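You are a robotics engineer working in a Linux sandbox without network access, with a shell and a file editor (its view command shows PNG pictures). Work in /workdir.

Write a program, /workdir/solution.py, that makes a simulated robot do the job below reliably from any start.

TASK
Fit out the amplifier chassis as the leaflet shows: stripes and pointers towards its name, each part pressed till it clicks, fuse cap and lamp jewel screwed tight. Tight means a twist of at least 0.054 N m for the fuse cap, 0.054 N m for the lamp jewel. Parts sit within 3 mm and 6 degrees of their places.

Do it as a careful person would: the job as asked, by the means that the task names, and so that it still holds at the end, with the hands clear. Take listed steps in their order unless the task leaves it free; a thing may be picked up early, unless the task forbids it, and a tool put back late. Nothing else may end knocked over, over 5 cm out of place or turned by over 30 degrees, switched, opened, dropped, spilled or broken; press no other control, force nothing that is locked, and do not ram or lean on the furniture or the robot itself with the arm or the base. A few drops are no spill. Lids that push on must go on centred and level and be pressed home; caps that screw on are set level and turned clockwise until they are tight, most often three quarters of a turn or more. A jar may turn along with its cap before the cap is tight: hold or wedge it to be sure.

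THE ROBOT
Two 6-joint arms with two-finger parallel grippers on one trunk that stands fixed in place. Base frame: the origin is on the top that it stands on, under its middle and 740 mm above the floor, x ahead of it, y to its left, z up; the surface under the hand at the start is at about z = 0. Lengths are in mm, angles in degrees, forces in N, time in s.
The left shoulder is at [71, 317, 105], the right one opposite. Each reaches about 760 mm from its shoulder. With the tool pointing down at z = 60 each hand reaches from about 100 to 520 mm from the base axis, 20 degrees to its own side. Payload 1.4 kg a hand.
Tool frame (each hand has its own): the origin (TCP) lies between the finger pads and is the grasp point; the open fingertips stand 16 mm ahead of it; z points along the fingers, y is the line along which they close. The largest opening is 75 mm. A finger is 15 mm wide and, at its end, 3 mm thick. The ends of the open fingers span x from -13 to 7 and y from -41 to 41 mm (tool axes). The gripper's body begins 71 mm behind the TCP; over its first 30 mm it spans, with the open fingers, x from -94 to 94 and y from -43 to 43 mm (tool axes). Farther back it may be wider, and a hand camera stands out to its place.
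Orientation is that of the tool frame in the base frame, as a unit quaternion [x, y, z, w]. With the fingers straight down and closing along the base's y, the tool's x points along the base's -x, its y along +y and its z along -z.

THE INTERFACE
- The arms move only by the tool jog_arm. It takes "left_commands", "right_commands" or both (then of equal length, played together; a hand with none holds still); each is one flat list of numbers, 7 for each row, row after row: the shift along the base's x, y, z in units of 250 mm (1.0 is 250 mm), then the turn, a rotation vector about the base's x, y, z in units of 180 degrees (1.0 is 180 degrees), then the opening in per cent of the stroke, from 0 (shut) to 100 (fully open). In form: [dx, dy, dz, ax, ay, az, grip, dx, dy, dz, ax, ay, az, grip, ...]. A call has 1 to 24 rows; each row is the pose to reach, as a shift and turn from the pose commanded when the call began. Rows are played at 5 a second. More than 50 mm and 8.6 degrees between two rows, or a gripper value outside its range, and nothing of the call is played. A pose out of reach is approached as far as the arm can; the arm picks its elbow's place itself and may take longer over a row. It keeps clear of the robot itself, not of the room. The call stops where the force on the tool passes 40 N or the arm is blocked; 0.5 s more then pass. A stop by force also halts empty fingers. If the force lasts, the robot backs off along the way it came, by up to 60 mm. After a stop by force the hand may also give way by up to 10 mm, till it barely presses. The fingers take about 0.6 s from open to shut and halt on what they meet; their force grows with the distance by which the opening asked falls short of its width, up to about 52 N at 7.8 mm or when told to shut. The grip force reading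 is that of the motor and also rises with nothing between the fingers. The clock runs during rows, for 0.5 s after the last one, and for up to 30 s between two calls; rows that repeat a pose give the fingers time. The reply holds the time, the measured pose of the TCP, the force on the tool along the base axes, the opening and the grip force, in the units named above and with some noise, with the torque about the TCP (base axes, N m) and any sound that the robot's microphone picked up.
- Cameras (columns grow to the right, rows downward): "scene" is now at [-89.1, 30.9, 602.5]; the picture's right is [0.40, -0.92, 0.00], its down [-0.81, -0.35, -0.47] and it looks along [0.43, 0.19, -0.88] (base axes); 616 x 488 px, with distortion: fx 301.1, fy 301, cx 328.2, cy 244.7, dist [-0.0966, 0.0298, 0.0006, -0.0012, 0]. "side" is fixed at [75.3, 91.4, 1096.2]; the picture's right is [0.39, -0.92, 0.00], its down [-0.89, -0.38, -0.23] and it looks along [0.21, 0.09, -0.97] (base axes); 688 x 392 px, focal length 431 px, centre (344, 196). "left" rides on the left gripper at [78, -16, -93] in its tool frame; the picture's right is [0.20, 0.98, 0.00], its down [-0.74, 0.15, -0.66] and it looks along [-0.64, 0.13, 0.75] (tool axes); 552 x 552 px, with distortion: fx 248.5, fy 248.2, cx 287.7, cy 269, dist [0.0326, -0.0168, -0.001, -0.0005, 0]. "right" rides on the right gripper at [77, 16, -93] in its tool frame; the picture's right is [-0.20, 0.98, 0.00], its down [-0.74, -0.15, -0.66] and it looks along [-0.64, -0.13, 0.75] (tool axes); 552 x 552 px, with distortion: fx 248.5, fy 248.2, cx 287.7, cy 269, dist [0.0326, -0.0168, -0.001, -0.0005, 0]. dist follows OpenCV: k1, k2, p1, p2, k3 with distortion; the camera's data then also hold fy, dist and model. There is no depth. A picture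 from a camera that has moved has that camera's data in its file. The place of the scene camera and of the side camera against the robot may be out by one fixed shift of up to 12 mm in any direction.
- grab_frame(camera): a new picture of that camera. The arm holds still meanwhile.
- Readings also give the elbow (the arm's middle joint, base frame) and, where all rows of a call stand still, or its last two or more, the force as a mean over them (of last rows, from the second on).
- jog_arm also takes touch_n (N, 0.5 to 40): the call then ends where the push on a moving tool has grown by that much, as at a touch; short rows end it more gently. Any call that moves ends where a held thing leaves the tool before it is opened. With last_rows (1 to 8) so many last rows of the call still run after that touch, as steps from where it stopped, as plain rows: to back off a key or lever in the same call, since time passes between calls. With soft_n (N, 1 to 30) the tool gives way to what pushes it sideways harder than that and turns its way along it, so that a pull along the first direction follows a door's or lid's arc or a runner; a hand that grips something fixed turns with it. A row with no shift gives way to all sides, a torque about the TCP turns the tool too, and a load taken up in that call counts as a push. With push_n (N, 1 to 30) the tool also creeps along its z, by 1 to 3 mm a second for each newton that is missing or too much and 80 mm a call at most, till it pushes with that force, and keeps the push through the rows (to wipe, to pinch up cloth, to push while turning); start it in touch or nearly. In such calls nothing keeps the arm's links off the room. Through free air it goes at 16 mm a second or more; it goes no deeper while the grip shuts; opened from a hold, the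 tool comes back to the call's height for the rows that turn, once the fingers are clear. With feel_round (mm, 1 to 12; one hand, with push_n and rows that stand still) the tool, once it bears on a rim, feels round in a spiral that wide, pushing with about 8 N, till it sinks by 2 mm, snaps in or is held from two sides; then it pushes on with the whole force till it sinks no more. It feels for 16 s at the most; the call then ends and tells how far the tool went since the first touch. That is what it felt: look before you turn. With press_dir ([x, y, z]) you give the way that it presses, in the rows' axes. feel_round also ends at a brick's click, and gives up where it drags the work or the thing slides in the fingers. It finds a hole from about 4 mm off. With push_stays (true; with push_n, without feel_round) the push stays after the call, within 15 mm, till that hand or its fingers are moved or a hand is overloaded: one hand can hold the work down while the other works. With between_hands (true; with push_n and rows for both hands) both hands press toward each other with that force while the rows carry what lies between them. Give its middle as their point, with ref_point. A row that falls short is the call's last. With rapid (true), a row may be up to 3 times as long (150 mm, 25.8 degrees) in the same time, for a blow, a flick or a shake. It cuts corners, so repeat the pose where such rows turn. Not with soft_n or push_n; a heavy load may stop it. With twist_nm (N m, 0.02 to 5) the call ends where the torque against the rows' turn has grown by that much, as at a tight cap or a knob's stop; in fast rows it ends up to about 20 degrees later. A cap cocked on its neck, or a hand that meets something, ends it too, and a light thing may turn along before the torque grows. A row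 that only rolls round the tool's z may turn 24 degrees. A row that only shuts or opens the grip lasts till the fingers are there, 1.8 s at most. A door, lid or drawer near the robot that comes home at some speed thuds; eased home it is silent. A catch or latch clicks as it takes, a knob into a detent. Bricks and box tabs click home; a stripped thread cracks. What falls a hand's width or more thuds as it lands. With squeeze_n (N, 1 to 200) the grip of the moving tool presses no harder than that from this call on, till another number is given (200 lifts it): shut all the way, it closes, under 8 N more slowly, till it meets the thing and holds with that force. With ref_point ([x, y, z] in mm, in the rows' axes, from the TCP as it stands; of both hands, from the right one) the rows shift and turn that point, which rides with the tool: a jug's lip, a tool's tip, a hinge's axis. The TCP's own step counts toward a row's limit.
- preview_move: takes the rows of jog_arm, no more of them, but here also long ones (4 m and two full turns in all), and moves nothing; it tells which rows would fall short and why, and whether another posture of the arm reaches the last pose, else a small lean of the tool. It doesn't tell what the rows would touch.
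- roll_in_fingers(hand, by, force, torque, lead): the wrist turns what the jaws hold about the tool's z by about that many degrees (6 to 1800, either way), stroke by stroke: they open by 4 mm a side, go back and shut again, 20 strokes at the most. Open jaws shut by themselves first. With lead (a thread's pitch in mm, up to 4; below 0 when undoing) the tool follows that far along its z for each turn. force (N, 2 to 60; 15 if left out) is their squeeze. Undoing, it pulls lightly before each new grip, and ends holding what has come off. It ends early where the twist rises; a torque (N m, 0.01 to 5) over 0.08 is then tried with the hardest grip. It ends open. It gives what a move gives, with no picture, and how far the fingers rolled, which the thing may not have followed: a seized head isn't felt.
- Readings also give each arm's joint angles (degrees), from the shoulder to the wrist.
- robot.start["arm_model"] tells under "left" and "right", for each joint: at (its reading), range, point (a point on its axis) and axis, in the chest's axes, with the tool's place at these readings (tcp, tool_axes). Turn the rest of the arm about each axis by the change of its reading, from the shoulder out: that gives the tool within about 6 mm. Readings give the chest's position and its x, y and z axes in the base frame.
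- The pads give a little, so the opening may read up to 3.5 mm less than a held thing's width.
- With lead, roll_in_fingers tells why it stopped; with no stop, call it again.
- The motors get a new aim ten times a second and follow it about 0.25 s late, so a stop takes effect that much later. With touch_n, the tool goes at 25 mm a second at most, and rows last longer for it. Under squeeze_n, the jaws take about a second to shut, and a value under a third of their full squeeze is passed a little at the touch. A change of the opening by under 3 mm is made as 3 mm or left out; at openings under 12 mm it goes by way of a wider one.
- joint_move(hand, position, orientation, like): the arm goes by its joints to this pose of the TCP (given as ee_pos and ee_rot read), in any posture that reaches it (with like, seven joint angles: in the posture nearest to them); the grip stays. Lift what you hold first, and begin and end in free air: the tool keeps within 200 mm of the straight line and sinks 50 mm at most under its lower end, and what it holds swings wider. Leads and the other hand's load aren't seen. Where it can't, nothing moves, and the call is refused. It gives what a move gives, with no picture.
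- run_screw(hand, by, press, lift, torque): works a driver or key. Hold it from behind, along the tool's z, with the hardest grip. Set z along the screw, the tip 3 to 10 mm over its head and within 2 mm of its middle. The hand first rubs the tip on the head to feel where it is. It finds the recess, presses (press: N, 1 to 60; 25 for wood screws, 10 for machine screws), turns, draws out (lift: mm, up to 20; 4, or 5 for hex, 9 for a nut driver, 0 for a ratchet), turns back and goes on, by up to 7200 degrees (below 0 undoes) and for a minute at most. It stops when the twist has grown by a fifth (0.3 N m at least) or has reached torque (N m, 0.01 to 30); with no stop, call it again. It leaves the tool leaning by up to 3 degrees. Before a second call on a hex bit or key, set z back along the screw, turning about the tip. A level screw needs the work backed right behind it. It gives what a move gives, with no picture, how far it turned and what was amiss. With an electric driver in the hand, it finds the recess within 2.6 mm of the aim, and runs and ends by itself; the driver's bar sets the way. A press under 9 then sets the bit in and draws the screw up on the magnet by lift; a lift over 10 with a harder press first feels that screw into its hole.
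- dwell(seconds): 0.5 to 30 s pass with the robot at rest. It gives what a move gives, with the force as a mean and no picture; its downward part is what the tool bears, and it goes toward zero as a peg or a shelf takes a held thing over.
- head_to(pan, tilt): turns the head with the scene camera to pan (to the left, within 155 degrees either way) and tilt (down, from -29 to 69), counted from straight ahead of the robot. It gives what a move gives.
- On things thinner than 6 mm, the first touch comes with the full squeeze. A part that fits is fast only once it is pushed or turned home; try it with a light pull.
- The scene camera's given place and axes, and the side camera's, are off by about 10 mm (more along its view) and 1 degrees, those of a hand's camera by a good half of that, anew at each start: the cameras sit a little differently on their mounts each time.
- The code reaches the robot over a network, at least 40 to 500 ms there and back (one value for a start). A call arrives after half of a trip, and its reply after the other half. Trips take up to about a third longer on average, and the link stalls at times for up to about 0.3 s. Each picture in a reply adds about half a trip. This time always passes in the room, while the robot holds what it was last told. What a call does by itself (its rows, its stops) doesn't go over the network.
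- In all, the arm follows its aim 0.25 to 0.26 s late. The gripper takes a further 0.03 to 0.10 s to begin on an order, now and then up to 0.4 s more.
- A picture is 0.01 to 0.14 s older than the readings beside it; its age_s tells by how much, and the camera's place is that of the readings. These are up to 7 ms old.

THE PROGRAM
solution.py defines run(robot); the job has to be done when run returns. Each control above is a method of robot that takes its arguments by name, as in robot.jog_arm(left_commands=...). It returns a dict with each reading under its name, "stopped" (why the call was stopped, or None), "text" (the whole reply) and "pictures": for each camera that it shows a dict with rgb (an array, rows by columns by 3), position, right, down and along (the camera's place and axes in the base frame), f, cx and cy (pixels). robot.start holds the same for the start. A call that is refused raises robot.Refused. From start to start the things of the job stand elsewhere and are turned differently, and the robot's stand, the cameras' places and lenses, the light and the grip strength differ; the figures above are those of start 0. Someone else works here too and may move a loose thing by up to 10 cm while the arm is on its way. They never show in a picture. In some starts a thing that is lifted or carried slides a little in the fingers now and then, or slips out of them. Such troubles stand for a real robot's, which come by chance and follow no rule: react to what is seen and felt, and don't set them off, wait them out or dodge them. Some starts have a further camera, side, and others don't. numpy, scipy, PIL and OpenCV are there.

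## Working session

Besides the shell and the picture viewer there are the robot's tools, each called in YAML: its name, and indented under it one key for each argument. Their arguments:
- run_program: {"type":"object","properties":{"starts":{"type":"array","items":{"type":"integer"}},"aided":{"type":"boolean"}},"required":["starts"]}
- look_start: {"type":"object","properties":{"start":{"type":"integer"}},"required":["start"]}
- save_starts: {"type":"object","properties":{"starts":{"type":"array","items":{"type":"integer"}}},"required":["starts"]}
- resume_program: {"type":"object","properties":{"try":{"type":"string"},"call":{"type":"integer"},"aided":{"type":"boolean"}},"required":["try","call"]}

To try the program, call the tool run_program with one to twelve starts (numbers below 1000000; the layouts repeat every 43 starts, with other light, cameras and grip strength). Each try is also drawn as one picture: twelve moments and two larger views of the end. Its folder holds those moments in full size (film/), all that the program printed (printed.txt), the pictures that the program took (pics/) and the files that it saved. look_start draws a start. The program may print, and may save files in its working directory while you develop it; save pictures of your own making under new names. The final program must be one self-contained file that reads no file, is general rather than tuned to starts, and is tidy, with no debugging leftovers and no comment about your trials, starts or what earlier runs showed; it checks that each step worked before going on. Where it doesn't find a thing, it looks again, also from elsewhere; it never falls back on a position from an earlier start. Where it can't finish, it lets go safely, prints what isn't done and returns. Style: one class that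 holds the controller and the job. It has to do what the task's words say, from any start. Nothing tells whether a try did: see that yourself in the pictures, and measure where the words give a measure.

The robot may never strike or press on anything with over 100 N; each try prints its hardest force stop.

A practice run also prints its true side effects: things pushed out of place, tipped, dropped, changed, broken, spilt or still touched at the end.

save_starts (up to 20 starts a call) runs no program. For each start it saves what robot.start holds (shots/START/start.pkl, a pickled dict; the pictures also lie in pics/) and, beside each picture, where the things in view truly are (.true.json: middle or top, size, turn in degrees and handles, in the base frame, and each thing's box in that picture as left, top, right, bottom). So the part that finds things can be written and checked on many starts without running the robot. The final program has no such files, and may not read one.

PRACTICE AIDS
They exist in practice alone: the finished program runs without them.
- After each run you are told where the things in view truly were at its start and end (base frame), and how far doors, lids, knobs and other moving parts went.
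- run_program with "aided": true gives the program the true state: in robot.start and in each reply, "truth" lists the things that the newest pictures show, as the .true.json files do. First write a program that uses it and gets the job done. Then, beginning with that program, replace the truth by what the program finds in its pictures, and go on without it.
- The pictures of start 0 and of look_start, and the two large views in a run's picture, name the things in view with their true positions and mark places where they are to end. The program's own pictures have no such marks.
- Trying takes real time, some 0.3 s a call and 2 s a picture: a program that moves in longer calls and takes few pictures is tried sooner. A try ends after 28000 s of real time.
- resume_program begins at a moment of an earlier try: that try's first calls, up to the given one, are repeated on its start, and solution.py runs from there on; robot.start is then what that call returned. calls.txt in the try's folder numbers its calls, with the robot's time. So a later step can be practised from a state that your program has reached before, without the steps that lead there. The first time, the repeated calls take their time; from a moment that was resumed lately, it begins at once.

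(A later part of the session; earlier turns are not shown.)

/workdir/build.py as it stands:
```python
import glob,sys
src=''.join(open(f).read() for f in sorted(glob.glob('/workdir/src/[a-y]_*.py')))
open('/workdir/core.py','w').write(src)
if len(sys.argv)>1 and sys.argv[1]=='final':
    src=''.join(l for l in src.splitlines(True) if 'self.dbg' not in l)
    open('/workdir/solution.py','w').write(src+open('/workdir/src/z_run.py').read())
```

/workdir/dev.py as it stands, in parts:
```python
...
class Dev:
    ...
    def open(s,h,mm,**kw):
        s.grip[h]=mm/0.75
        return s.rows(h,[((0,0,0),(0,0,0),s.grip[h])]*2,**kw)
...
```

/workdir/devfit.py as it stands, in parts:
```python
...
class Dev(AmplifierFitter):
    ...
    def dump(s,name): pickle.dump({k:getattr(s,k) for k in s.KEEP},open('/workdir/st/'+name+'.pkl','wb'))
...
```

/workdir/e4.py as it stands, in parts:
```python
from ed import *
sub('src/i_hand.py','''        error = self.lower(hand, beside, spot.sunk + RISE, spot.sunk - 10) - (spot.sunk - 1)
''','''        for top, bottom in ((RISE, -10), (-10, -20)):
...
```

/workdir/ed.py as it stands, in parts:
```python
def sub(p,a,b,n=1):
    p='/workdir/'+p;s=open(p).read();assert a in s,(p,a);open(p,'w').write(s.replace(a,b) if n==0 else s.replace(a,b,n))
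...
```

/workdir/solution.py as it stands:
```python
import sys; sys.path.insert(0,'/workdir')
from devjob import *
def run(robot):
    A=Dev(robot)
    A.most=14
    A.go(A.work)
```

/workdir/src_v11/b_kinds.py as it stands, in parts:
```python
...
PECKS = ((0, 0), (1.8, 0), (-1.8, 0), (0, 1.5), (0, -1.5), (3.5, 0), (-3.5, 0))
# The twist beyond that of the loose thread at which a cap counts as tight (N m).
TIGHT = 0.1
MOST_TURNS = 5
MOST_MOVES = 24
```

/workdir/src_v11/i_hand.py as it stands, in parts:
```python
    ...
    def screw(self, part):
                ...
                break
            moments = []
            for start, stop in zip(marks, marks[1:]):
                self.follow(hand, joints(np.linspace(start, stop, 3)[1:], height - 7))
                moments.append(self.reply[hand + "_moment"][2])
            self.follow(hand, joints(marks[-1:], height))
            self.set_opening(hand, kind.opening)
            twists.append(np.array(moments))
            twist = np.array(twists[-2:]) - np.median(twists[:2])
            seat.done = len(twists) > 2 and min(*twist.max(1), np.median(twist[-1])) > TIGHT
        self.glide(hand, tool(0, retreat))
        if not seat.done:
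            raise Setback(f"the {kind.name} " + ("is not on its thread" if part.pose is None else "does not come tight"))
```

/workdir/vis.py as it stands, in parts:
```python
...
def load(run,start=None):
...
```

```bash
cd /workdir; grep stroke runs/074_start1993/log.txt | awk '$1>750 && $1<1100' | cut -c1-70 | head -24; python3 - <<'EOF'
import re,glob,numpy as np,pickle
S=[]
for f in sorted(glob.glob('/workdir/runs/0[5-7]*/log.txt')):
    cur=None
    for l in open(f):
        if 'stroke' in l:
            v=re.findall(r'stroke \[([^\]]*)\]',l)[0].split()
            if not v: cur=[];S.append((f.split('/')[-2],cur))
            elif cur is not None: cur.append(list(map(float,v)))
S=[(n,np.array(c)) for n,c in S if len(c)>2]
pickle.dump(S,open('strokes.pkl','wb'));print(len(S))
for n,c in S[-42:]:
    if n=='074_start1993' and len(c)>18: continue
    b=np.median(c[:2]);t=c-b
    print(n[:14].ljust(14),len(c),'base %3.0f'%b,'loose max %3.0f mean %3.0f'%(t[:-3].max() if len(c)>3 else 0,t[:-3].mean(1).max() if len(c)>3 else 0),*[np.round(x).astype(int) for x in t[-3:]])
EOF
```

```text
 759  1708s    stroke [-1.0 4.0 3.0 8.0] z [-16.6 -126.4 18.7] open 21
 768  1728s    stroke [8.0 15.0 29.0 12.0] z [-15.9 -128.2 19.1] open 
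 777  1749s    stroke [8.0 12.0 33.0 7.0] z [-15.7 -128.5 19.4] open 2
 786  1770s    stroke [9.0 14.0 27.0 7.0] z [-15.8 -128.1 19.4] open 2
 796  1794s    stroke [9.0 19.0 30.0 6.0] z [-15.7 -128.4 19.4] open 2
 805  1815s    stroke [7.0 16.0 28.0 7.0] z [-15.6 -128.4 19.3] open 2
 814  1836s    stroke [9.0 12.0 31.0 11.0] z [-15.7 -128.2 19.4] open 
 823  1856s    stroke [5.0 19.0 33.0 7.0] z [-16.1 -127.7 19.4] open 2
 832  1877s    stroke [2.0 14.0 29.0 5.0] z [-16.1 -128.0 19.5] open 2
 841  1898s    stroke [10.0 15.0 34.0 6.0] z [-15.5 -128.8 19.1] open 
 850  1919s    stroke [4.0 14.0 30.0 3.0] z [-15.9 -128.3 19.5] open 2
 859  1940s    stroke [6.0 20.0 32.0 2.0] z [-15.7 -128.0 19.3] open 2
 868  1961s    stroke [2.0 15.0 32.0 8.0] z [-15.9 -127.7 19.3] open 2
 870  1964s    stroke [] z [-16.0 -127.3 48.5] open 33.0
 883  1993s    stroke [5.0 14.0 25.0 9.0] z [-16.7 -127.0 20.5] open 2
 892  2014s    stroke [6.0 18.0 25.0 10.0] z [-16.3 -127.0 20.0] open 
 901  2035s    stroke [2.0 14.0 23.0 7.0] z [-15.8 -127.5 20.1] open 2
 911  2059s    stroke [5.0 15.0 23.0 3.0] z [-16.7 -126.6 20.0] open 2
 920  2080s    stroke [5.0 17.0 24.0 6.0] z [-16.2 -127.3 19.7] open 2
 929  2101s    stroke [-5.0 14.0 32.0 8.0] z [-16.1 -128.0 19.4] open 
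 938  2122s    stroke [12.0 15.0 29.0 2.0] z [-15.6 -128.7 19.5] open 
 947  2143s    stroke [9.0 17.0 25.0 14.0] z [-16.0 -128.1 19.4] open 
 956  2164s    stroke [8.0 18.0 32.0 5.0] z [-16.3 -127.1 17.5] open 2
 966  2188s    stroke [4.0 18.0 27.0 5.0] z [-15.8 -127.9 19.4] open 2
78
059_start122   12 base   2 loose max   6 mean   4 [-2  2  4] [22 26 14] [22 20 12]
059_start122   10 base   4 loose max   2 mean   0 [-2 -2 -4  4] [24 16 20 16] [20 14 30 14]
059_start123   9 base   2 loose max   6 mean   2 [ 4  2 -2  4] [ 0  0  2 10] [34 10 18 16]
059_start123   20 base   5 loose max   2 mean   0 [-3  7] [19 24] [17 22]
059_start124   12 base   3 loose max   4 mean   2 [-1 -2  1] [15  7 16] [27 12 28]
059_start124   10 base   3 loose max   3 mean   1 [-2 -4  2 10] [22 13 21 23] [31  7 23 21]
059_start125   10 base   4 loose max   4 mean   2 [-4 -2 -4 -2] [20  8 12 28] [20 14 14 24]
059_start125   10 base   2 loose max   6 mean   2 [0 0 2 6] [18 24  8 26] [20 20 12 22]
059_start126   10 base   2 loose max   4 mean   2 [-4  0  2  6] [ 6 16 30 10] [ 6 18 28 12]
059_start126   9 base   3 loose max   5 mean   0 [-1 -1  1  1] [-2  4  4 21] [28  5 17 27]
059_start127   16 base   1 loose max   6 mean   2 [ 2  5 -1] [-2  7 28] [18 11 24]
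059_start127   11 base   2 loose max  10 mean   4 [ 2  0  2 -2] [20 20 18 28] [22 22 18 28]
060_start124   12 base   4 loose max   4 mean  -0 [-4 -4  6] [-2 18 30] [-2 14 22]
060_start124   9 base   3 loose max   3 mean   0 [-2 -2  2  3] [ 0  0  6 29] [28 17 18 32]
066_start122   8 base   2 loose max   4 mean   2 [ 2 -4  0  2  8] [24 12 26 34  2] [36 10 22 24 10]
066_start122   11 base   3 loose max   5 mean   1 [0 4 8 8] [24 33 17 26] [20 32 10 25]
068_start1016  11 base   2 loose max   6 mean   2 [-4  2 -4  4] [10 28  4 20] [12 26  2 24]
068_start1016  10 base   2 loose max   7 mean   2 [-5 -1  1  7] [23 31 15 31] [23 29 11 30]
068_start1085  11 base   4 loose max   2 mean   0 [ 4  0 -4  8] [18 12 24  8] [12 12 22  4]
068_start1085  9 base   4 loose max   2 mean   0 [-3 -1 -5 -3] [-2  2  1 11] [27  8  7 21]
068_start1090  16 base   1 loose max   6 mean   3 [-1  3 -3] [10  9 27] [18  8 24]
068_start1090  10 base   1 loose max   8 mean   2 [2 0 5 7] [12 18 30  4] [-1 22 29 11]
068_start1091  10 base   3 loose max   4 mean   1 [0 1 1 7] [23  4 17 14] [24  3 18 17]
068_start1091  16 base   3 loose max   4 mean   1 [4 2 2] [-1  2 21] [23  8 24]
068_start1093  11 base   2 loose max   3 mean   2 [2 0 0 6] [29  4 15 20] [29  4 20 22]
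068_start1093  10 base   3 loose max   4 mean   1 [ 1 -2  1  8] [19 25 14 23] [22 28 11 27]
074_start1988  11 base   2 loose max   8 mean   2 [2 1 1 5] [18 17 26  9] [13 16 24 10]
074_start1988  12 base   3 loose max  31 mean  12 [ 3 14 25  1] [ 6 12 23  1] [ 3 19 26  3]
074_start1993  16 base   1 loose max   9 mean   3 [ 0  2 -1] [11  2 29] [22  9 25]
074_start1993  17 base   9 loose max  26 mean   8 [-3  6 26 -7] [ 0 10 16 -1] [10 11 20 -1]
074_start1994  10 base   2 loose max   4 mean   4 [4 2 4 8] [18 34  6 22] [18 28 10 26]
074_start1994  16 base   2 loose max   6 mean   3 [0 2 2] [-2  6 26] [28 12 32]
074_start1996  10 base   0 loose max   8 mean   3 [4 0 2 6] [ 2  2  4 10] [30  4 22 26]
074_start1996  9 base   1 loose max   5 mean   4 [5 2 1 1 1] [ 6 10 39 12 26] [25 16 39 10 23]
074_start2005  10 base   0 loose max   8 mean   3 [7 1 7 2] [11 22 34  6] [ 2 15 36  6]
074_start2005  10 base   1 loose max   5 mean   2 [ 1  1 -1  3] [25 12 26 14] [29 10 19 16]
074_start2006  16 base   0 loose max   6 mean   4 [0 2 4] [ 4 12 26] [24  8 28]
074_start2006  11 base   3 loose max   4 mean   1 [-2  1  0  0] [32 11 21  6] [28 13 20  1]
```

```bash
cd /workdir; cat > e5.py <<'EOF'
from ed import *
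sub('src/i_hand.py','''            twist = np.array(twists[-2:]) - np.median(twists[:2])
            seat.done = len(twists) > 2 and min(*twist.max(1), np.median(twist[-1])) > TIGHT
''','''            twist = np.array(twists[-2:]) - min(np.median(twists[:2]), LOOSE)
            seat.done = len(twists) > 2 and twist.max(1).min() > TIGHT and twist[-1].mean() > 0.7 * TIGHT
''')
sub('src/b_kinds.py','''# The twist beyond that of the loose thread at which a cap counts as tight (N m).
TIGHT = 0.1
''','''# The most twist that a loose thread reads, and the twist beyond a loose thread's at which a cap counts as tight (N m).
LOOSE, TIGHT = 0.06, 0.1
''')
EOF
python3 e5.py; python3 build.py; python3 - <<'EOF'
import pickle,numpy as np
S=pickle.load(open('/workdir/strokes.pkl','rb'))
print('bases',sorted(round(float(np.median(c[:2]))) for n,c in S)[-12:])
for n,c in S:
    k=next((k for k in range(3,len(c)+1) for t in [c[k-2:k]-min(np.median(c[:2]),6)] if t.max(1).min()>10 and t[-1].mean()>7),None)
    if k!=len(c): print(n,len(c),k,c[(k or len(c))-2:(k or len(c))].astype(int).tolist())
EOF
W=150 ./lg.sh '074_start2006$' | grep -v "gap" | grep -B7 -A3 SETBACK | head -50
```

```text
bases [4, 4, 4, 4, 4, 4, 4, 5, 9, 12, 12, 13]
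074_start1988 12 10 [[1, 17, 34, 8], [6, 17, 28, 4]]
074_start1993 20 10 [[8, 15, 29, 12], [8, 12, 33, 7]]
074_start1993 20 7 [[-5, 14, 32, 8], [12, 15, 29, 2]]
074_start1993 20 4 [[3, 12, 28, 4], [12, 14, 34, 9]]
074_start1993 20 5 [[9, 16, 20, 4], [4, 17, 26, 9]]
074_start1993 17 7 [[3, 11, 24, 8], [9, 17, 27, 4]]
 172 466s lower [1.5 -0.9 0.7] F [0.6 1.2 2.9]
 177 473s m True 0.64 0.36 power at [-22.6 356.8 -30] yaw -88.8 tilt 89.3 head -88 | err [0.1 3.8 -0.5] T -77 tilt 92 foot -49 marks 0
 177 473s === seat 3 power cpu 55 MB 426
 177 473s plan power [-22.6 356.8 -30] left cost 21.8 tilt 50 az -180 h 54 yaw 310 via [72.7 227.8 -43] 0.5s
 177 473s PICK left power at [-22.6 356.8 -30] yaw -88.8 tilt 89.3 head -88 | err [0.1 3.8 -0.5] T -77 tilt 92 foot -49
 182 487s m True 0.51 0.50 power at [-21.9 356.8 -26.6] yaw 91.8 tilt 92.5 head -88 | err [0.5 3.8 0.4] T -77 tilt 92 foot -49 marks 0
 187 503s settle [6.4 -8.1 5.9] [5.3 -8 5.3] [5.8 -7.9 5.5] [6.6 -8.4 5.4] q [-15.8 6.3 124.1 40.6 125.8 71.4]
 187 503s SETBACK the left hand is caught on something
 187 503s === seat 3 power cpu 56 MB 426
 188 506s plan power [-21.9 356.8 -26.6] left cost 27.6 tilt 60 az -180 h 77 yaw 310 via [72.7 227.8 -43] 0.5s
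 188 506s PICK left power at [-21.9 356.8 -26.6] yaw 91.8 tilt 92.5 head -88 | err [0.5 3.8 0.4] T -77 tilt 92 foot -49
--
 283 757s ! heard: snap
 284 759s lean [-0.7 -0.4] 
 284 759s press True [-0.6 -0.3 -0.4]
 286 764s === seat 4 rect cpu 68 MB 426
 286 764s plan rect [49.2 456.7 -21.1] left cost 26.9 tilt 50 az -180 h 69 yaw 100 via [-5.1 387.2 -43] 0.4s
 286 764s PICK left rect at [49.2 456.7 -21.1] yaw 36.7 tilt 92.6 head -148 | err [2 3.4 1.6] T 11 tilt 94 foot -54
 290 774s m True 0.43 0.57 rect at [51.6 444.2 -19.9] yaw 26.3 tilt 93.4 head -158 | err [0.2 -1 2.2] T 11 tilt 94 foot -54 marks 0
 290 774s SETBACK a rect stands otherwise than it seemed
 290 774s === seat 4 rect cpu 69 MB 426
 290 774s plan rect [51.6 444.2 -19.9] left cost 35.7 tilt 50 az -170 h 72 yaw 300 via [72.3 307.5 -43] 0.4s
 290 774s PICK left rect at [51.6 444.2 -19.9] yaw 26.3 tilt 93.4 head -158 | err [0.2 -1 2.2] T 11 tilt 94 foot -54
 294 784s m True 0.20 0.60 rect at [55.3 444.7 -19.8] yaw 24.9 tilt 94.1 head -159 | err [3.7 0 1.7] T 11 tilt 94 foot -54 marks 0
 297 791s m False 01 0.00 rect at [55.3 444.7 -19.8] yaw 24.9 tilt 94.1 head -159 | err [3.7 0 1.7] T 11 tilt 94 foot -54 marks 0
 298 794s SETBACK a rect is not where it was
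 298 794s === seat 4 rect cpu 70 MB 426
 298 794s LOCATE rect [55.3 444.7 -19.8]
 306 811s match rect at [53.4 445.3 -22] yaw 67.6 tilt 90.3 head -158 | err [2 0 2.8] T 11 tilt 94 foot -54
```

```bash
cd /workdir; python3 build.py final; cp solution.py final_c.py; rm -rf src_v12; cp -r src src_v12; python3 -c "import ast;ast.parse(open('solution.py').read())"; grep -n -i "dbg\|truth\|pickle\|open(\|trial\|start [0-9]" solution.py | head; awk 'length>140' solution.py | wc -l; head -16 solution.py; tail -5 solution.py
```

```text
1
"""Fits out the valve amplifier chassis as the leaflet shows."""
import re
from itertools import product
from types import SimpleNamespace

import cv2
import numpy as np
from PIL import Image, ImageDraw, ImageFont
from scipy.linalg import block_diag
from scipy.optimize import least_squares
from scipy.spatial.transform import Rotation

HANDS = {"left": -1, "right": 1}

Setback = RuntimeError
# ---------------------------------------------------------------- the robot (mm, degrees)
        print("not fitted: " + ", ".join(missing) if missing else "the chassis is fitted out")


def run(robot):
    AmplifierFitter(robot).work()
```

run_program:
  starts: [3001,3005,3009,3013,3017,3021]

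```text
start 3001: the program ran to its end; ended at 2103 s after 943 calls; force stops 0; side effects: none; picture: runs/075_start3001/film.png
truly, at the start (base frame, mm): filter capacitor middle [374.0, 676.0, 21.0], turned -87.0 degrees; filter capacitor middle [340.0, 480.0, 44.0], turned -80.0 degrees; rectifier valve middle [449.0, 669.0, 25.0], turned -20.0 degrees; power valve middle [417.0, 560.0, 51.0], turned -97.0 degrees; power valve middle [417.0, 480.0, 51.0], turned -95.0 degrees; preamp valve middle [263.0, 640.0, 38.0], turned -81.0 degrees; preamp valve middle [263.0, 560.0, 38.0], turned -102.0 degrees; preamp valve middle [263.0, 480.0, 38.0], turned -82.0 degrees; valve shield middle [417.0, 20.0, 37.0], turned -83.0 degrees; valve shield middle [417.0, -60.0, 37.0], turned -91.0 degrees; valve shield middle [417.0, -140.0, 37.0], turned -95.0 degrees; control knob middle [340.0, 20.0, 15.0], turned -95.0 degrees; control knob middle [340.0, -60.0, 15.0], turned -96.0 degrees; control knob middle [340.0, -140.0, 15.0], turned -91.0 degrees; fuse cap middle [263.0, -60.0, 18.0], turned -90.0 degrees; lamp jewel middle [263.0, -140.0, 15.0], turned -90.0 degrees
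truly, at the end (base frame, mm): filter capacitor middle [411.0, 281.0, 87.0], turned -90.0 degrees; filter capacitor middle [412.0, 219.0, 87.0], turned -90.0 degrees; rectifier valve middle [340.0, 358.0, 99.0], turned -90.0 degrees; power valve middle [340.0, 290.0, 94.0], turned -91.0 degrees; power valve middle [340.0, 222.0, 94.0], turned -90.0 degrees; preamp valve middle [270.0, 372.0, 81.0], turned -89.0 degrees; valve shield middle [270.0, 372.0, 80.0], turned -53.0 degrees; valve shield middle [270.0, 320.0, 80.0], turned -101.0 degrees; valve shield middle [270.0, 268.0, 80.0], turned 75.0 degrees; control knob middle [270.0, 218.0, 60.0], turned -89.0 degrees; control knob middle [270.0, 172.0, 60.0], turned -89.0 degrees; control knob middle [270.0, 126.0, 60.0], turned -90.0 degrees; fuse cap middle [336.0, 167.0, 75.0], turned -70.0 degrees; lamp jewel middle [324.0, 122.0, 61.0], turned -59.0 degrees; valve tray middle [331.0, 562.0, 10.0], turned -88.0 degrees; teal t-shirt middle [340.0, -340.0, 27.0], its own corners (two of the hem, then the upper outer ends) [[363.0, -391.0, 8.0], [334.0, -336.0, 7.0], [402.0, -308.0, 6.0], [225.0, -384.0, 7.0]], the middle of its top edge [305.0, -295.0, 7.0], 22% lying open
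a rectifier valve is not where it was
the chassis is fitted out

start 3005: the program ran to its end; ended at 1838 s after 834 calls; force stops 0; side effects: none; picture: runs/075_start3005/film.png
truly, at the start (base frame, mm): filter capacitor middle [340.0, 640.0, 44.0], turned -87.0 degrees; filter capacitor middle [340.0, 480.0, 44.0], turned -80.0 degrees; rectifier valve middle [417.0, 640.0, 56.0], turned -83.0 degrees; power valve middle [417.0, 560.0, 51.0], turned -97.0 degrees; power valve middle [417.0, 480.0, 51.0], turned -95.0 degrees; preamp valve middle [263.0, 640.0, 38.0], turned -81.0 degrees; preamp valve middle [263.0, 560.0, 38.0], turned -102.0 degrees; preamp valve middle [263.0, 480.0, 38.0], turned -82.0 degrees; valve shield middle [417.0, 20.0, 37.0], turned -83.0 degrees; valve shield middle [417.0, -60.0, 37.0], turned -91.0 degrees; valve shield middle [417.0, -140.0, 37.0], turned -95.0 degrees; control knob middle [340.0, 20.0, 15.0], turned -95.0 degrees; control knob middle [340.0, -60.0, 15.0], turned -96.0 degrees; control knob middle [340.0, -140.0, 15.0], turned -91.0 degrees; fuse cap middle [263.0, -60.0, 18.0], turned -90.0 degrees; lamp jewel middle [263.0, -140.0, 15.0], turned -90.0 degrees
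truly, at the end (base frame, mm): filter capacitor middle [412.0, 281.0, 87.0], turned -90.0 degrees; filter capacitor middle [412.0, 219.0, 87.0], turned -89.0 degrees; rectifier valve middle [340.0, 358.0, 99.0], turned -90.0 degrees; power valve middle [340.0, 290.0, 94.0], turned -89.0 degrees; power valve middle [340.0, 222.0, 94.0], turned -90.0 degrees; preamp valve middle [270.0, 372.0, 81.0], turned -89.0 degrees; preamp valve middle [270.0, 320.0, 81.0], turned -89.0 degrees; preamp valve middle [270.0, 268.0, 81.0], turned -91.0 degrees; valve shield middle [270.0, 372.0, 80.0], turned -12.0 degrees; valve shield middle [270.0, 320.0, 80.0], turned -110.0 degrees; valve shield middle [270.0, 268.0, 80.0], turned 22.0 degrees; control knob middle [270.0, 218.0, 60.0], turned -89.0 degrees; control knob middle [270.0, 172.0, 60.0], turned -89.0 degrees; control knob middle [270.0, 126.0, 60.0], turned -89.0 degrees; fuse cap middle [336.0, 167.0, 75.0], turned -70.0 degrees; lamp jewel middle [324.0, 122.0, 61.0], turned 90.0 degrees
the chassis is fitted out

start 3009: the program ran to its end; ended at 2334 s after 1020 calls; force stops 0; side effects: none; picture: runs/075_start3009/film.png
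truly, at the start (base frame, mm): filter capacitor middle [439.0, 561.0, 24.0], turned 50.0 degrees; filter capacitor middle [340.0, 330.0, 44.0], turned -80.0 degrees; rectifier valve middle [385.0, 577.0, 21.0], turned 18.0 degrees; power valve middle [425.0, 442.0, 21.0], turned -98.0 degrees; power valve middle [417.0, 330.0, 51.0], turned -95.0 degrees; preamp valve middle [263.0, 490.0, 38.0], turned -81.0 degrees; preamp valve middle [263.0, 410.0, 38.0], turned -102.0 degrees; preamp valve middle [263.0, 330.0, 38.0], turned -82.0 degrees; valve shield middle [417.0, -130.0, 37.0], turned -83.0 degrees; valve shield middle [417.0, -210.0, 37.0], turned -91.0 degrees; valve shield middle [417.0, -290.0, 37.0], turned -95.0 degrees; control knob middle [340.0, -130.0, 15.0], turned -95.0 degrees; control knob middle [340.0, -210.0, 15.0], turned -96.0 degrees; control knob middle [340.0, -290.0, 15.0], turned -91.0 degrees; fuse cap middle [263.0, -210.0, 18.0], turned -90.0 degrees; lamp jewel middle [263.0, -290.0, 15.0], turned -90.0 degrees
truly, at the end (base frame, mm): filter capacitor middle [411.0, 131.0, 87.0], turned -89.0 degrees; filter capacitor middle [412.0, 69.0, 87.0], turned -90.0 degrees; rectifier valve middle [340.0, 208.0, 99.0], turned -90.0 degrees; power valve middle [340.0, 140.0, 94.0], turned -90.0 degrees; power valve middle [340.0, 72.0, 94.0], turned -90.0 degrees; preamp valve middle [270.0, 118.0, 81.0], turned -91.0 degrees; preamp valve middle [270.0, 222.0, 81.0], turned -91.0 degrees; preamp valve middle [270.0, 170.0, 81.0], turned -89.0 degrees; valve shield middle [270.0, 222.0, 80.0], turned 178.0 degrees; valve shield middle [270.0, 170.0, 80.0], turned -71.0 degrees; valve shield middle [270.0, 118.0, 80.0], turned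 -55.0 degrees; control knob middle [270.0, 68.0, 60.0], turned -89.0 degrees; control knob middle [270.0, 22.0, 60.0], turned -90.0 degrees; control knob middle [270.0, -24.0, 60.0], turned -91.0 degrees; fuse cap middle [336.0, 17.0, 75.0], turned 57.0 degrees; lamp jewel middle [324.0, -28.0, 61.0], turned -140.0 degrees
the chassis is fitted out

start 3013: the program ran to its end; ended at 1791 s after 763 calls; force stops 0; side effects: none; picture: runs/075_start3013/film.png
truly, at the start (base frame, mm): filter capacitor middle [290.0, 640.0, 44.0], turned -87.0 degrees; filter capacitor middle [290.0, 480.0, 44.0], turned -80.0 degrees; rectifier valve middle [367.0, 640.0, 56.0], turned -83.0 degrees; power valve middle [367.0, 560.0, 51.0], turned -97.0 degrees; power valve middle [367.0, 480.0, 51.0], turned -95.0 degrees; preamp valve middle [213.0, 640.0, 38.0], turned -81.0 degrees; preamp valve middle [213.0, 560.0, 38.0], turned -102.0 degrees; preamp valve middle [213.0, 480.0, 38.0], turned -82.0 degrees; valve shield middle [367.0, 20.0, 37.0], turned -83.0 degrees; valve shield middle [367.0, -60.0, 37.0], turned -91.0 degrees; valve shield middle [367.0, -140.0, 37.0], turned -95.0 degrees; control knob middle [290.0, 20.0, 15.0], turned -95.0 degrees; control knob middle [290.0, -60.0, 15.0], turned -96.0 degrees; control knob middle [290.0, -140.0, 15.0], turned -91.0 degrees; fuse cap middle [213.0, -60.0, 18.0], turned -90.0 degrees; lamp jewel middle [213.0, -140.0, 15.0], turned -90.0 degrees
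truly, at the end (base frame, mm): filter capacitor middle [362.0, 281.0, 87.0], turned -90.0 degrees; filter capacitor middle [361.0, 219.0, 87.0], turned -90.0 degrees; rectifier valve middle [289.0, 358.0, 99.0], turned -91.0 degrees; power valve middle [290.0, 290.0, 94.0], turned -90.0 degrees; power valve middle [290.0, 222.0, 94.0], turned -89.0 degrees; preamp valve middle [220.0, 320.0, 81.0], turned -88.0 degrees; preamp valve middle [220.0, 372.0, 81.0], turned -90.0 degrees; preamp valve middle [220.0, 268.0, 81.0], turned -94.0 degrees; valve shield middle [220.0, 372.0, 80.0], turned 7.0 degrees; valve shield middle [220.0, 320.0, 80.0], turned -110.0 degrees; valve shield middle [220.0, 268.0, 80.0], turned -5.0 degrees; control knob middle [220.0, 218.0, 60.0], turned -90.0 degrees; control knob middle [220.0, 172.0, 60.0], turned -89.0 degrees; control knob middle [220.0, 126.0, 60.0], turned -90.0 degrees; fuse cap middle [286.0, 167.0, 75.0], turned -58.0 degrees; lamp jewel middle [274.0, 122.0, 61.0], turned 81.0 degrees
the chassis is fitted out

start 3017: the program ran to its end; ended at 1979 s after 892 calls; force stops 0; side effects: none; picture: runs/075_start3017/film.png
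truly, at the start (base frame, mm): filter capacitor middle [277.0, 523.0, 21.0], turned -82.0 degrees; filter capacitor middle [290.0, 330.0, 44.0], turned -80.0 degrees; rectifier valve middle [367.0, 490.0, 56.0], turned -83.0 degrees; power valve middle [367.0, 410.0, 51.0], turned -97.0 degrees; power valve middle [367.0, 330.0, 51.0], turned -95.0 degrees; preamp valve middle [213.0, 490.0, 38.0], turned -81.0 degrees; preamp valve middle [213.0, 410.0, 38.0], turned -102.0 degrees; preamp valve middle [213.0, 330.0, 38.0], turned -82.0 degrees; valve shield middle [367.0, -130.0, 37.0], turned -83.0 degrees; valve shield middle [367.0, -210.0, 37.0], turned -91.0 degrees; valve shield middle [367.0, -290.0, 37.0], turned -95.0 degrees; control knob middle [290.0, -130.0, 15.0], turned -95.0 degrees; control knob middle [290.0, -210.0, 15.0], turned -96.0 degrees; control knob middle [290.0, -290.0, 15.0], turned -91.0 degrees; fuse cap middle [213.0, -210.0, 18.0], turned -90.0 degrees; lamp jewel middle [213.0, -290.0, 15.0], turned -90.0 degrees
truly, at the end (base frame, mm): filter capacitor middle [362.0, 131.0, 87.0], turned -90.0 degrees; filter capacitor middle [361.0, 69.0, 87.0], turned -90.0 degrees; rectifier valve middle [290.0, 208.0, 99.0], turned -91.0 degrees; power valve middle [290.0, 140.0, 94.0], turned -89.0 degrees; power valve middle [289.0, 72.0, 94.0], turned -89.0 degrees; preamp valve middle [220.0, 118.0, 81.0], turned -91.0 degrees; preamp valve middle [220.0, 170.0, 81.0], turned -90.0 degrees; valve shield middle [220.0, 222.0, 80.0], turned -13.0 degrees; valve shield middle [220.0, 170.0, 80.0], turned -91.0 degrees; valve shield middle [220.0, 118.0, 80.0], turned 6.0 degrees; control knob middle [220.0, 68.0, 60.0], turned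 -89.0 degrees; control knob middle [220.0, 22.0, 60.0], turned -92.0 degrees; control knob middle [220.0, -24.0, 60.0], turned -89.0 degrees; fuse cap middle [286.0, 17.0, 75.0], turned 57.0 degrees; lamp jewel middle [274.0, -28.0, 61.0], turned -40.0 degrees; teal t-shirt middle [290.0, -490.0, 27.0], its own corners (two of the hem, then the upper outer ends) [[313.0, -541.0, 8.0], [284.0, -486.0, 7.0], [352.0, -458.0, 6.0], [175.0, -534.0, 7.0]], the middle of its top edge [255.0, -445.0, 7.0], 22% lying open
the chassis is fitted out

start 3021: the program ran to its end; ended at 2353 s after 1054 calls; force stops 0; side effects: none; picture: runs/075_start3021/film.png
truly, at the start (base frame, mm): filter capacitor middle [338.0, 678.0, 21.0], turned 90.0 degrees; filter capacitor middle [340.0, 480.0, 44.0], turned -80.0 degrees; rectifier valve middle [448.0, 573.0, 24.0], turned -159.0 degrees; power valve middle [416.0, 559.0, 51.0], turned -96.0 degrees; power valve middle [417.0, 480.0, 51.0], turned -95.0 degrees; preamp valve middle [263.0, 640.0, 38.0], turned -81.0 degrees; preamp valve middle [263.0, 560.0, 38.0], turned -102.0 degrees; preamp valve middle [263.0, 480.0, 38.0], turned -82.0 degrees; valve shield middle [417.0, 20.0, 37.0], turned -83.0 degrees; valve shield middle [417.0, -60.0, 37.0], turned -91.0 degrees; valve shield middle [417.0, -140.0, 37.0], turned -95.0 degrees; control knob middle [340.0, 20.0, 15.0], turned -95.0 degrees; control knob middle [340.0, -60.0, 15.0], turned -96.0 degrees; control knob middle [340.0, -140.0, 15.0], turned -91.0 degrees; fuse cap middle [263.0, -60.0, 18.0], turned -90.0 degrees; lamp jewel middle [263.0, -140.0, 15.0], turned -90.0 degrees
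truly, at the end (base frame, mm): filter capacitor middle [412.0, 281.0, 87.0], turned -90.0 degrees; filter capacitor middle [412.0, 219.0, 87.0], turned -90.0 degrees; rectifier valve middle [340.0, 358.0, 99.0], turned -90.0 degrees; power valve middle [339.0, 290.0, 94.0], turned -89.0 degrees; power valve middle [340.0, 222.0, 94.0], turned -90.0 degrees; preamp valve middle [270.0, 372.0, 81.0], turned -89.0 degrees; preamp valve middle [270.0, 320.0, 81.0], turned -90.0 degrees; preamp valve middle [270.0, 268.0, 81.0], turned -92.0 degrees; valve shield middle [270.0, 372.0, 80.0], turned -3.0 degrees; valve shield middle [270.0, 320.0, 80.0], turned -100.0 degrees; valve shield middle [270.0, 268.0, 80.0], turned -19.0 degrees; control knob middle [270.0, 218.0, 60.0], turned -91.0 degrees; control knob middle [270.0, 172.0, 60.0], turned -89.0 degrees; control knob middle [270.0, 126.0, 60.0], turned -91.0 degrees; fuse cap middle [336.0, 167.0, 75.0], turned -62.0 degrees; lamp jewel middle [324.0, 122.0, 61.0], turned 91.0 degrees
a rectifier valve did not stay where it was put
the chassis is fitted out
```

run_program:
  starts: [3025,3029,3033,3037,3041,3045]

```text
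start 3025: the program ran to its end; ended at 2206 s after 941 calls; force stops 0; side effects: none; picture: runs/076_start3025/film.png
truly, at the start (base frame, mm): filter capacitor middle [340.0, 390.0, 44.0], turned -87.0 degrees; filter capacitor middle [340.0, 230.0, 44.0], turned -80.0 degrees; rectifier valve middle [339.0, 569.0, 19.0], turned 130.0 degrees; power valve middle [417.0, 310.0, 51.0], turned -97.0 degrees; power valve middle [417.0, 230.0, 51.0], turned -95.0 degrees; preamp valve middle [263.0, 390.0, 38.0], turned -81.0 degrees; preamp valve middle [263.0, 310.0, 38.0], turned -102.0 degrees; preamp valve middle [263.0, 230.0, 38.0], turned -82.0 degrees; valve shield middle [417.0, -230.0, 37.0], turned -83.0 degrees; valve shield middle [417.0, -310.0, 37.0], turned -91.0 degrees; valve shield middle [417.0, -390.0, 37.0], turned -95.0 degrees; control knob middle [340.0, -230.0, 15.0], turned -95.0 degrees; control knob middle [340.0, -310.0, 15.0], turned -96.0 degrees; control knob middle [340.0, -390.0, 15.0], turned -91.0 degrees; fuse cap middle [263.0, -310.0, 18.0], turned -90.0 degrees; lamp jewel middle [263.0, -390.0, 15.0], turned -90.0 degrees
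truly, at the end (base frame, mm): glass fuse middle [337.0, -83.0, 66.0], turned -91.0 degrees; filter capacitor middle [412.0, -31.0, 87.0], turned -90.0 degrees; filter capacitor middle [412.0, 31.0, 87.0], turned -90.0 degrees; rectifier valve middle [343.0, 108.0, 100.0], turned -88.0 degrees; power valve middle [339.0, -28.0, 94.0], turned -89.0 degrees; power valve middle [339.0, 40.0, 94.0], turned -90.0 degrees; preamp valve middle [270.0, 18.0, 81.0], turned -91.0 degrees; preamp valve middle [270.0, 70.0, 81.0], turned -90.0 degrees; preamp valve middle [270.0, 122.0, 81.0], turned -90.0 degrees; valve shield middle [270.0, 70.0, 80.0], turned 40.0 degrees; valve shield middle [270.0, 122.0, 80.0], turned -111.0 degrees; valve shield middle [270.0, 18.0, 80.0], turned -24.0 degrees; control knob middle [270.0, -32.0, 60.0], turned -90.0 degrees; control knob middle [270.0, -78.0, 60.0], turned -90.0 degrees; control knob middle [270.0, -124.0, 60.0], turned -89.0 degrees; fuse cap middle [336.0, -83.0, 75.0], turned -90.0 degrees
the left arm was stopped: stopped in row 4 (left hand): the held thing left the tool; the commanded pose is now the measured one
the chassis is fitted out

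start 3029: the program ran to its end; ended at 1975 s after 759 calls; force stops 0; side effects: none; picture: runs/076_start3029/film.png
truly, at the start (base frame, mm): filter capacitor middle [340.0, 590.0, 44.0], turned -87.0 degrees; filter capacitor middle [340.0, 430.0, 44.0], turned -80.0 degrees; rectifier valve middle [417.0, 590.0, 56.0], turned -83.0 degrees; power valve middle [417.0, 510.0, 51.0], turned -97.0 degrees; power valve middle [417.0, 430.0, 51.0], turned -95.0 degrees; preamp valve middle [263.0, 590.0, 38.0], turned -81.0 degrees; preamp valve middle [263.0, 510.0, 38.0], turned -102.0 degrees; preamp valve middle [263.0, 430.0, 38.0], turned -82.0 degrees; valve shield middle [417.0, -30.0, 37.0], turned -83.0 degrees; valve shield middle [417.0, -110.0, 37.0], turned -91.0 degrees; valve shield middle [417.0, -190.0, 37.0], turned -95.0 degrees; control knob middle [340.0, -30.0, 15.0], turned -95.0 degrees; control knob middle [340.0, -110.0, 15.0], turned -96.0 degrees; control knob middle [340.0, -190.0, 15.0], turned -91.0 degrees; fuse cap middle [263.0, -110.0, 18.0], turned -90.0 degrees; lamp jewel middle [263.0, -190.0, 15.0], turned -90.0 degrees
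truly, at the end (base frame, mm): filter capacitor middle [412.0, 231.0, 87.0], turned -90.0 degrees; filter capacitor middle [412.0, 169.0, 87.0], turned -90.0 degrees; rectifier valve middle [340.0, 308.0, 99.0], turned -91.0 degrees; power valve middle [340.0, 240.0, 94.0], turned -89.0 degrees; power valve middle [340.0, 172.0, 94.0], turned -89.0 degrees; preamp valve middle [270.0, 270.0, 81.0], turned -90.0 degrees; preamp valve middle [270.0, 218.0, 81.0], turned -92.0 degrees; valve shield middle [270.0, 322.0, 80.0], turned -122.0 degrees; valve shield middle [270.0, 270.0, 80.0], turned -110.0 degrees; valve shield middle [270.0, 218.0, 80.0], turned -35.0 degrees; control knob middle [270.0, 168.0, 60.0], turned -90.0 degrees; control knob middle [270.0, 122.0, 60.0], turned -90.0 degrees; control knob middle [270.0, 76.0, 60.0], turned -91.0 degrees; fuse cap middle [336.0, 117.0, 75.0], turned 91.0 degrees; lamp jewel middle [324.0, 72.0, 61.0], turned -140.0 degrees; valve tray middle [340.0, 510.0, 10.0], turned -90.0 degrees
the chassis is fitted out

start 3033: the program ran to its end; ended at 1887 s after 855 calls; force stops 0; side effects: none; picture: runs/076_start3033/film.png
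truly, at the start (base frame, mm): filter capacitor middle [351.0, 622.0, 23.0], turned -82.0 degrees; filter capacitor middle [340.0, 430.0, 44.0], turned -80.0 degrees; rectifier valve middle [417.0, 590.0, 56.0], turned -83.0 degrees; power valve middle [417.0, 510.0, 51.0], turned -97.0 degrees; power valve middle [417.0, 430.0, 51.0], turned -95.0 degrees; preamp valve middle [263.0, 590.0, 38.0], turned -81.0 degrees; preamp valve middle [263.0, 510.0, 38.0], turned -102.0 degrees; preamp valve middle [263.0, 430.0, 38.0], turned -82.0 degrees; valve shield middle [417.0, -30.0, 37.0], turned -83.0 degrees; valve shield middle [417.0, -110.0, 37.0], turned -91.0 degrees; valve shield middle [417.0, -190.0, 37.0], turned -95.0 degrees; control knob middle [340.0, -30.0, 15.0], turned -95.0 degrees; control knob middle [340.0, -110.0, 15.0], turned -96.0 degrees; control knob middle [340.0, -190.0, 15.0], turned -91.0 degrees; fuse cap middle [263.0, -110.0, 18.0], turned -90.0 degrees; lamp jewel middle [263.0, -190.0, 15.0], turned -90.0 degrees
truly, at the end (base frame, mm): filter capacitor middle [412.0, 231.0, 87.0], turned -89.0 degrees; filter capacitor middle [412.0, 169.0, 87.0], turned -90.0 degrees; rectifier valve middle [340.0, 308.0, 99.0], turned -91.0 degrees; power valve middle [340.0, 240.0, 94.0], turned -89.0 degrees; power valve middle [340.0, 172.0, 94.0], turned -90.0 degrees; preamp valve middle [270.0, 270.0, 81.0], turned -88.0 degrees; preamp valve middle [270.0, 218.0, 81.0], turned -90.0 degrees; valve shield middle [270.0, 322.0, 80.0], turned -122.0 degrees; valve shield middle [270.0, 270.0, 80.0], turned -111.0 degrees; valve shield middle [270.0, 218.0, 80.0], turned -15.0 degrees; control knob middle [270.0, 168.0, 60.0], turned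 -90.0 degrees; control knob middle [270.0, 122.0, 60.0], turned -89.0 degrees; control knob middle [270.0, 76.0, 60.0], turned -93.0 degrees; fuse cap middle [336.0, 117.0, 75.0], turned 92.0 degrees; lamp jewel middle [324.0, 72.0, 61.0], turned -37.0 degrees; valve tray middle [340.0, 510.0, 10.0], turned -90.0 degrees
the chassis is fitted out

start 3037: the program ran to its end; ended at 2024 s after 871 calls; force stops 0; side effects: none; picture: runs/076_start3037/film.png
truly, at the start (base frame, mm): filter capacitor middle [340.0, 590.0, 44.0], turned -87.0 degrees; filter capacitor middle [340.0, 430.0, 44.0], turned -80.0 degrees; rectifier valve middle [417.0, 590.0, 56.0], turned -83.0 degrees; power valve middle [425.0, 551.0, 21.0], turned 65.0 degrees; power valve middle [417.0, 430.0, 51.0], turned -95.0 degrees; preamp valve middle [263.0, 590.0, 38.0], turned -81.0 degrees; preamp valve middle [263.0, 510.0, 38.0], turned -102.0 degrees; preamp valve middle [263.0, 430.0, 38.0], turned -82.0 degrees; valve shield middle [417.0, -30.0, 37.0], turned -83.0 degrees; valve shield middle [417.0, -110.0, 37.0], turned -91.0 degrees; valve shield middle [417.0, -190.0, 37.0], turned -95.0 degrees; control knob middle [340.0, -30.0, 15.0], turned -95.0 degrees; control knob middle [340.0, -110.0, 15.0], turned -96.0 degrees; control knob middle [340.0, -190.0, 15.0], turned -91.0 degrees; fuse cap middle [263.0, -110.0, 18.0], turned -90.0 degrees; lamp jewel middle [263.0, -190.0, 15.0], turned -90.0 degrees
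truly, at the end (base frame, mm): filter capacitor middle [413.0, 231.0, 87.0], turned -90.0 degrees; filter capacitor middle [412.0, 169.0, 87.0], turned -90.0 degrees; rectifier valve middle [340.0, 308.0, 99.0], turned -90.0 degrees; power valve middle [340.0, 240.0, 94.0], turned -90.0 degrees; power valve middle [340.0, 172.0, 94.0], turned -90.0 degrees; preamp valve middle [270.0, 218.0, 81.0], turned -90.0 degrees; preamp valve middle [270.0, 322.0, 81.0], turned -90.0 degrees; preamp valve middle [270.0, 270.0, 81.0], turned -90.0 degrees; valve shield middle [270.0, 322.0, 80.0], turned -92.0 degrees; valve shield middle [270.0, 270.0, 80.0], turned -60.0 degrees; valve shield middle [270.0, 218.0, 80.0], turned -5.0 degrees; control knob middle [270.0, 168.0, 60.0], turned -90.0 degrees; control knob middle [270.0, 122.0, 60.0], turned -91.0 degrees; control knob middle [270.0, 76.0, 60.0], turned -90.0 degrees; fuse cap middle [336.0, 117.0, 75.0], turned -60.0 degrees; lamp jewel middle [324.0, 72.0, 61.0], turned -40.0 degrees
the chassis is fitted out

start 3041: the program ran to its end; ended at 2000 s after 819 calls; force stops 0; side effects: none; picture: runs/076_start3041/film.png
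truly, at the start (base frame, mm): filter capacitor middle [340.0, 390.0, 44.0], turned -87.0 degrees; filter capacitor middle [340.0, 230.0, 44.0], turned -80.0 degrees; rectifier valve middle [441.0, 414.0, 26.0], turned -94.0 degrees; power valve middle [417.0, 310.0, 51.0], turned -97.0 degrees; power valve middle [417.0, 230.0, 51.0], turned -95.0 degrees; preamp valve middle [263.0, 390.0, 38.0], turned -81.0 degrees; preamp valve middle [263.0, 310.0, 38.0], turned -102.0 degrees; preamp valve middle [263.0, 230.0, 38.0], turned -82.0 degrees; valve shield middle [417.0, -230.0, 37.0], turned -83.0 degrees; valve shield middle [417.0, -310.0, 37.0], turned -91.0 degrees; valve shield middle [417.0, -390.0, 37.0], turned -95.0 degrees; control knob middle [340.0, -230.0, 15.0], turned -95.0 degrees; control knob middle [340.0, -310.0, 15.0], turned -96.0 degrees; control knob middle [340.0, -390.0, 15.0], turned -91.0 degrees; fuse cap middle [263.0, -310.0, 18.0], turned -90.0 degrees; lamp jewel middle [263.0, -390.0, 15.0], turned -90.0 degrees
truly, at the end (base frame, mm): glass fuse middle [336.0, -83.0, 66.0], turned -91.0 degrees; filter capacitor middle [412.0, 31.0, 87.0], turned -90.0 degrees; filter capacitor middle [411.0, -31.0, 87.0], turned -90.0 degrees; rectifier valve middle [340.0, 108.0, 99.0], turned -90.0 degrees; power valve middle [340.0, 40.0, 94.0], turned -90.0 degrees; power valve middle [340.0, -28.0, 94.0], turned -90.0 degrees; preamp valve middle [270.0, 18.0, 81.0], turned -91.0 degrees; preamp valve middle [270.0, 122.0, 81.0], turned -89.0 degrees; preamp valve middle [270.0, 70.0, 81.0], turned -88.0 degrees; valve shield middle [270.0, 70.0, 80.0], turned -82.0 degrees; valve shield middle [270.0, 122.0, 80.0], turned -119.0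 degrees; valve shield middle [270.0, 18.0, 80.0], turned -25.0 degrees; control knob middle [270.0, -32.0, 60.0], turned -90.0 degrees; control knob middle [270.0, -78.0, 60.0], turned -90.0 degrees; control knob middle [270.0, -124.0, 60.0], turned -91.0 degrees; fuse cap middle [336.0, -83.0, 75.0], turned -90.0 degrees
the chassis is fitted out

start 3045: the program ran to its end; ended at 2201 s after 863 calls; force stops 0; side effects: none; picture: runs/076_start3045/film.png
truly, at the start (base frame, mm): filter capacitor middle [330.0, 565.0, 22.0], turned -177.0 degrees; filter capacitor middle [290.0, 380.0, 44.0], turned -80.0 degrees; rectifier valve middle [367.0, 540.0, 56.0], turned -83.0 degrees; power valve middle [367.0, 460.0, 51.0], turned -97.0 degrees; power valve middle [367.0, 380.0, 51.0], turned -95.0 degrees; preamp valve middle [213.0, 540.0, 38.0], turned -81.0 degrees; preamp valve middle [213.0, 460.0, 38.0], turned -102.0 degrees; preamp valve middle [213.0, 380.0, 38.0], turned -82.0 degrees; valve shield middle [367.0, -80.0, 37.0], turned -83.0 degrees; valve shield middle [367.0, -160.0, 37.0], turned -91.0 degrees; valve shield middle [367.0, -240.0, 37.0], turned -95.0 degrees; control knob middle [290.0, -80.0, 15.0], turned -95.0 degrees; control knob middle [290.0, -160.0, 15.0], turned -96.0 degrees; control knob middle [290.0, -240.0, 15.0], turned -91.0 degrees; fuse cap middle [213.0, -160.0, 18.0], turned -90.0 degrees; lamp jewel middle [213.0, -240.0, 15.0], turned -90.0 degrees
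truly, at the end (base frame, mm): filter capacitor middle [362.0, 181.0, 87.0], turned -90.0 degrees; filter capacitor middle [361.0, 119.0, 87.0], turned -90.0 degrees; rectifier valve middle [290.0, 258.0, 99.0], turned -90.0 degrees; power valve middle [290.0, 190.0, 94.0], turned -90.0 degrees; power valve middle [290.0, 122.0, 94.0], turned -89.0 degrees; preamp valve middle [220.0, 168.0, 81.0], turned -90.0 degrees; preamp valve middle [220.0, 220.0, 81.0], turned -93.0 degrees; preamp valve middle [220.0, 272.0, 81.0], turned -90.0 degrees; valve shield middle [220.0, 272.0, 80.0], turned -132.0 degrees; valve shield middle [220.0, 220.0, 80.0], turned -120.0 degrees; valve shield middle [220.0, 168.0, 80.0], turned -74.0 degrees; control knob middle [220.0, 118.0, 60.0], turned -91.0 degrees; control knob middle [220.0, 72.0, 60.0], turned -88.0 degrees; control knob middle [220.0, 26.0, 60.0], turned -92.0 degrees; fuse cap middle [286.0, 67.0, 75.0], turned 91.0 degrees; lamp jewel middle [274.0, 22.0, 61.0], turned 160.0 degrees
the chassis is fitted out
```

```bash
cd /workdir; cat tp.py; ls runs/076_start3025/film runs/076_start3025/pics | head -30; ls runs/076_start3025/pics | grep -c png; grep -v "jog_arm\|dwell\|grab_frame" runs/076_start3025/calls.txt | head; sed -n '1,3p' runs/076_start3025/calls.txt
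```

```text
from vis import *
import sys,glob
d=sys.argv[1];ns=sys.argv[2].split(',')
fs=[glob.glob(f'runs/{d}/pics/{int(n):03d}_*.png')[0] for n in ns]
grid([lab(gain(cv2.imread(f),0.8),f.split('/')[-1]) for f in fs],4 if len(fs)>6 else 3 if len(fs)>4 else 2)
runs/076_start3025/film:
00_0s.png
01_53s.png
02_112s.png
03_213s.png
04_341s.png
05_529s.png
06_769s.png
07_952s.png
08_1172s.png
09_1521s.png
10_1871s.png
11_2206s.png

runs/076_start3025/pics:
000_left.json
000_left.png
000_right.json
000_right.png
000_scene.json
000_scene.png
000_side.json
000_side.png
001_scene.json
001_scene.png
002_left.json
002_left.png
004_right.json
004_right.png
010_right.json
126
1 0.2 s grab_frame
2 0.7 s grab_frame
3 2.7 s jog_arm
```

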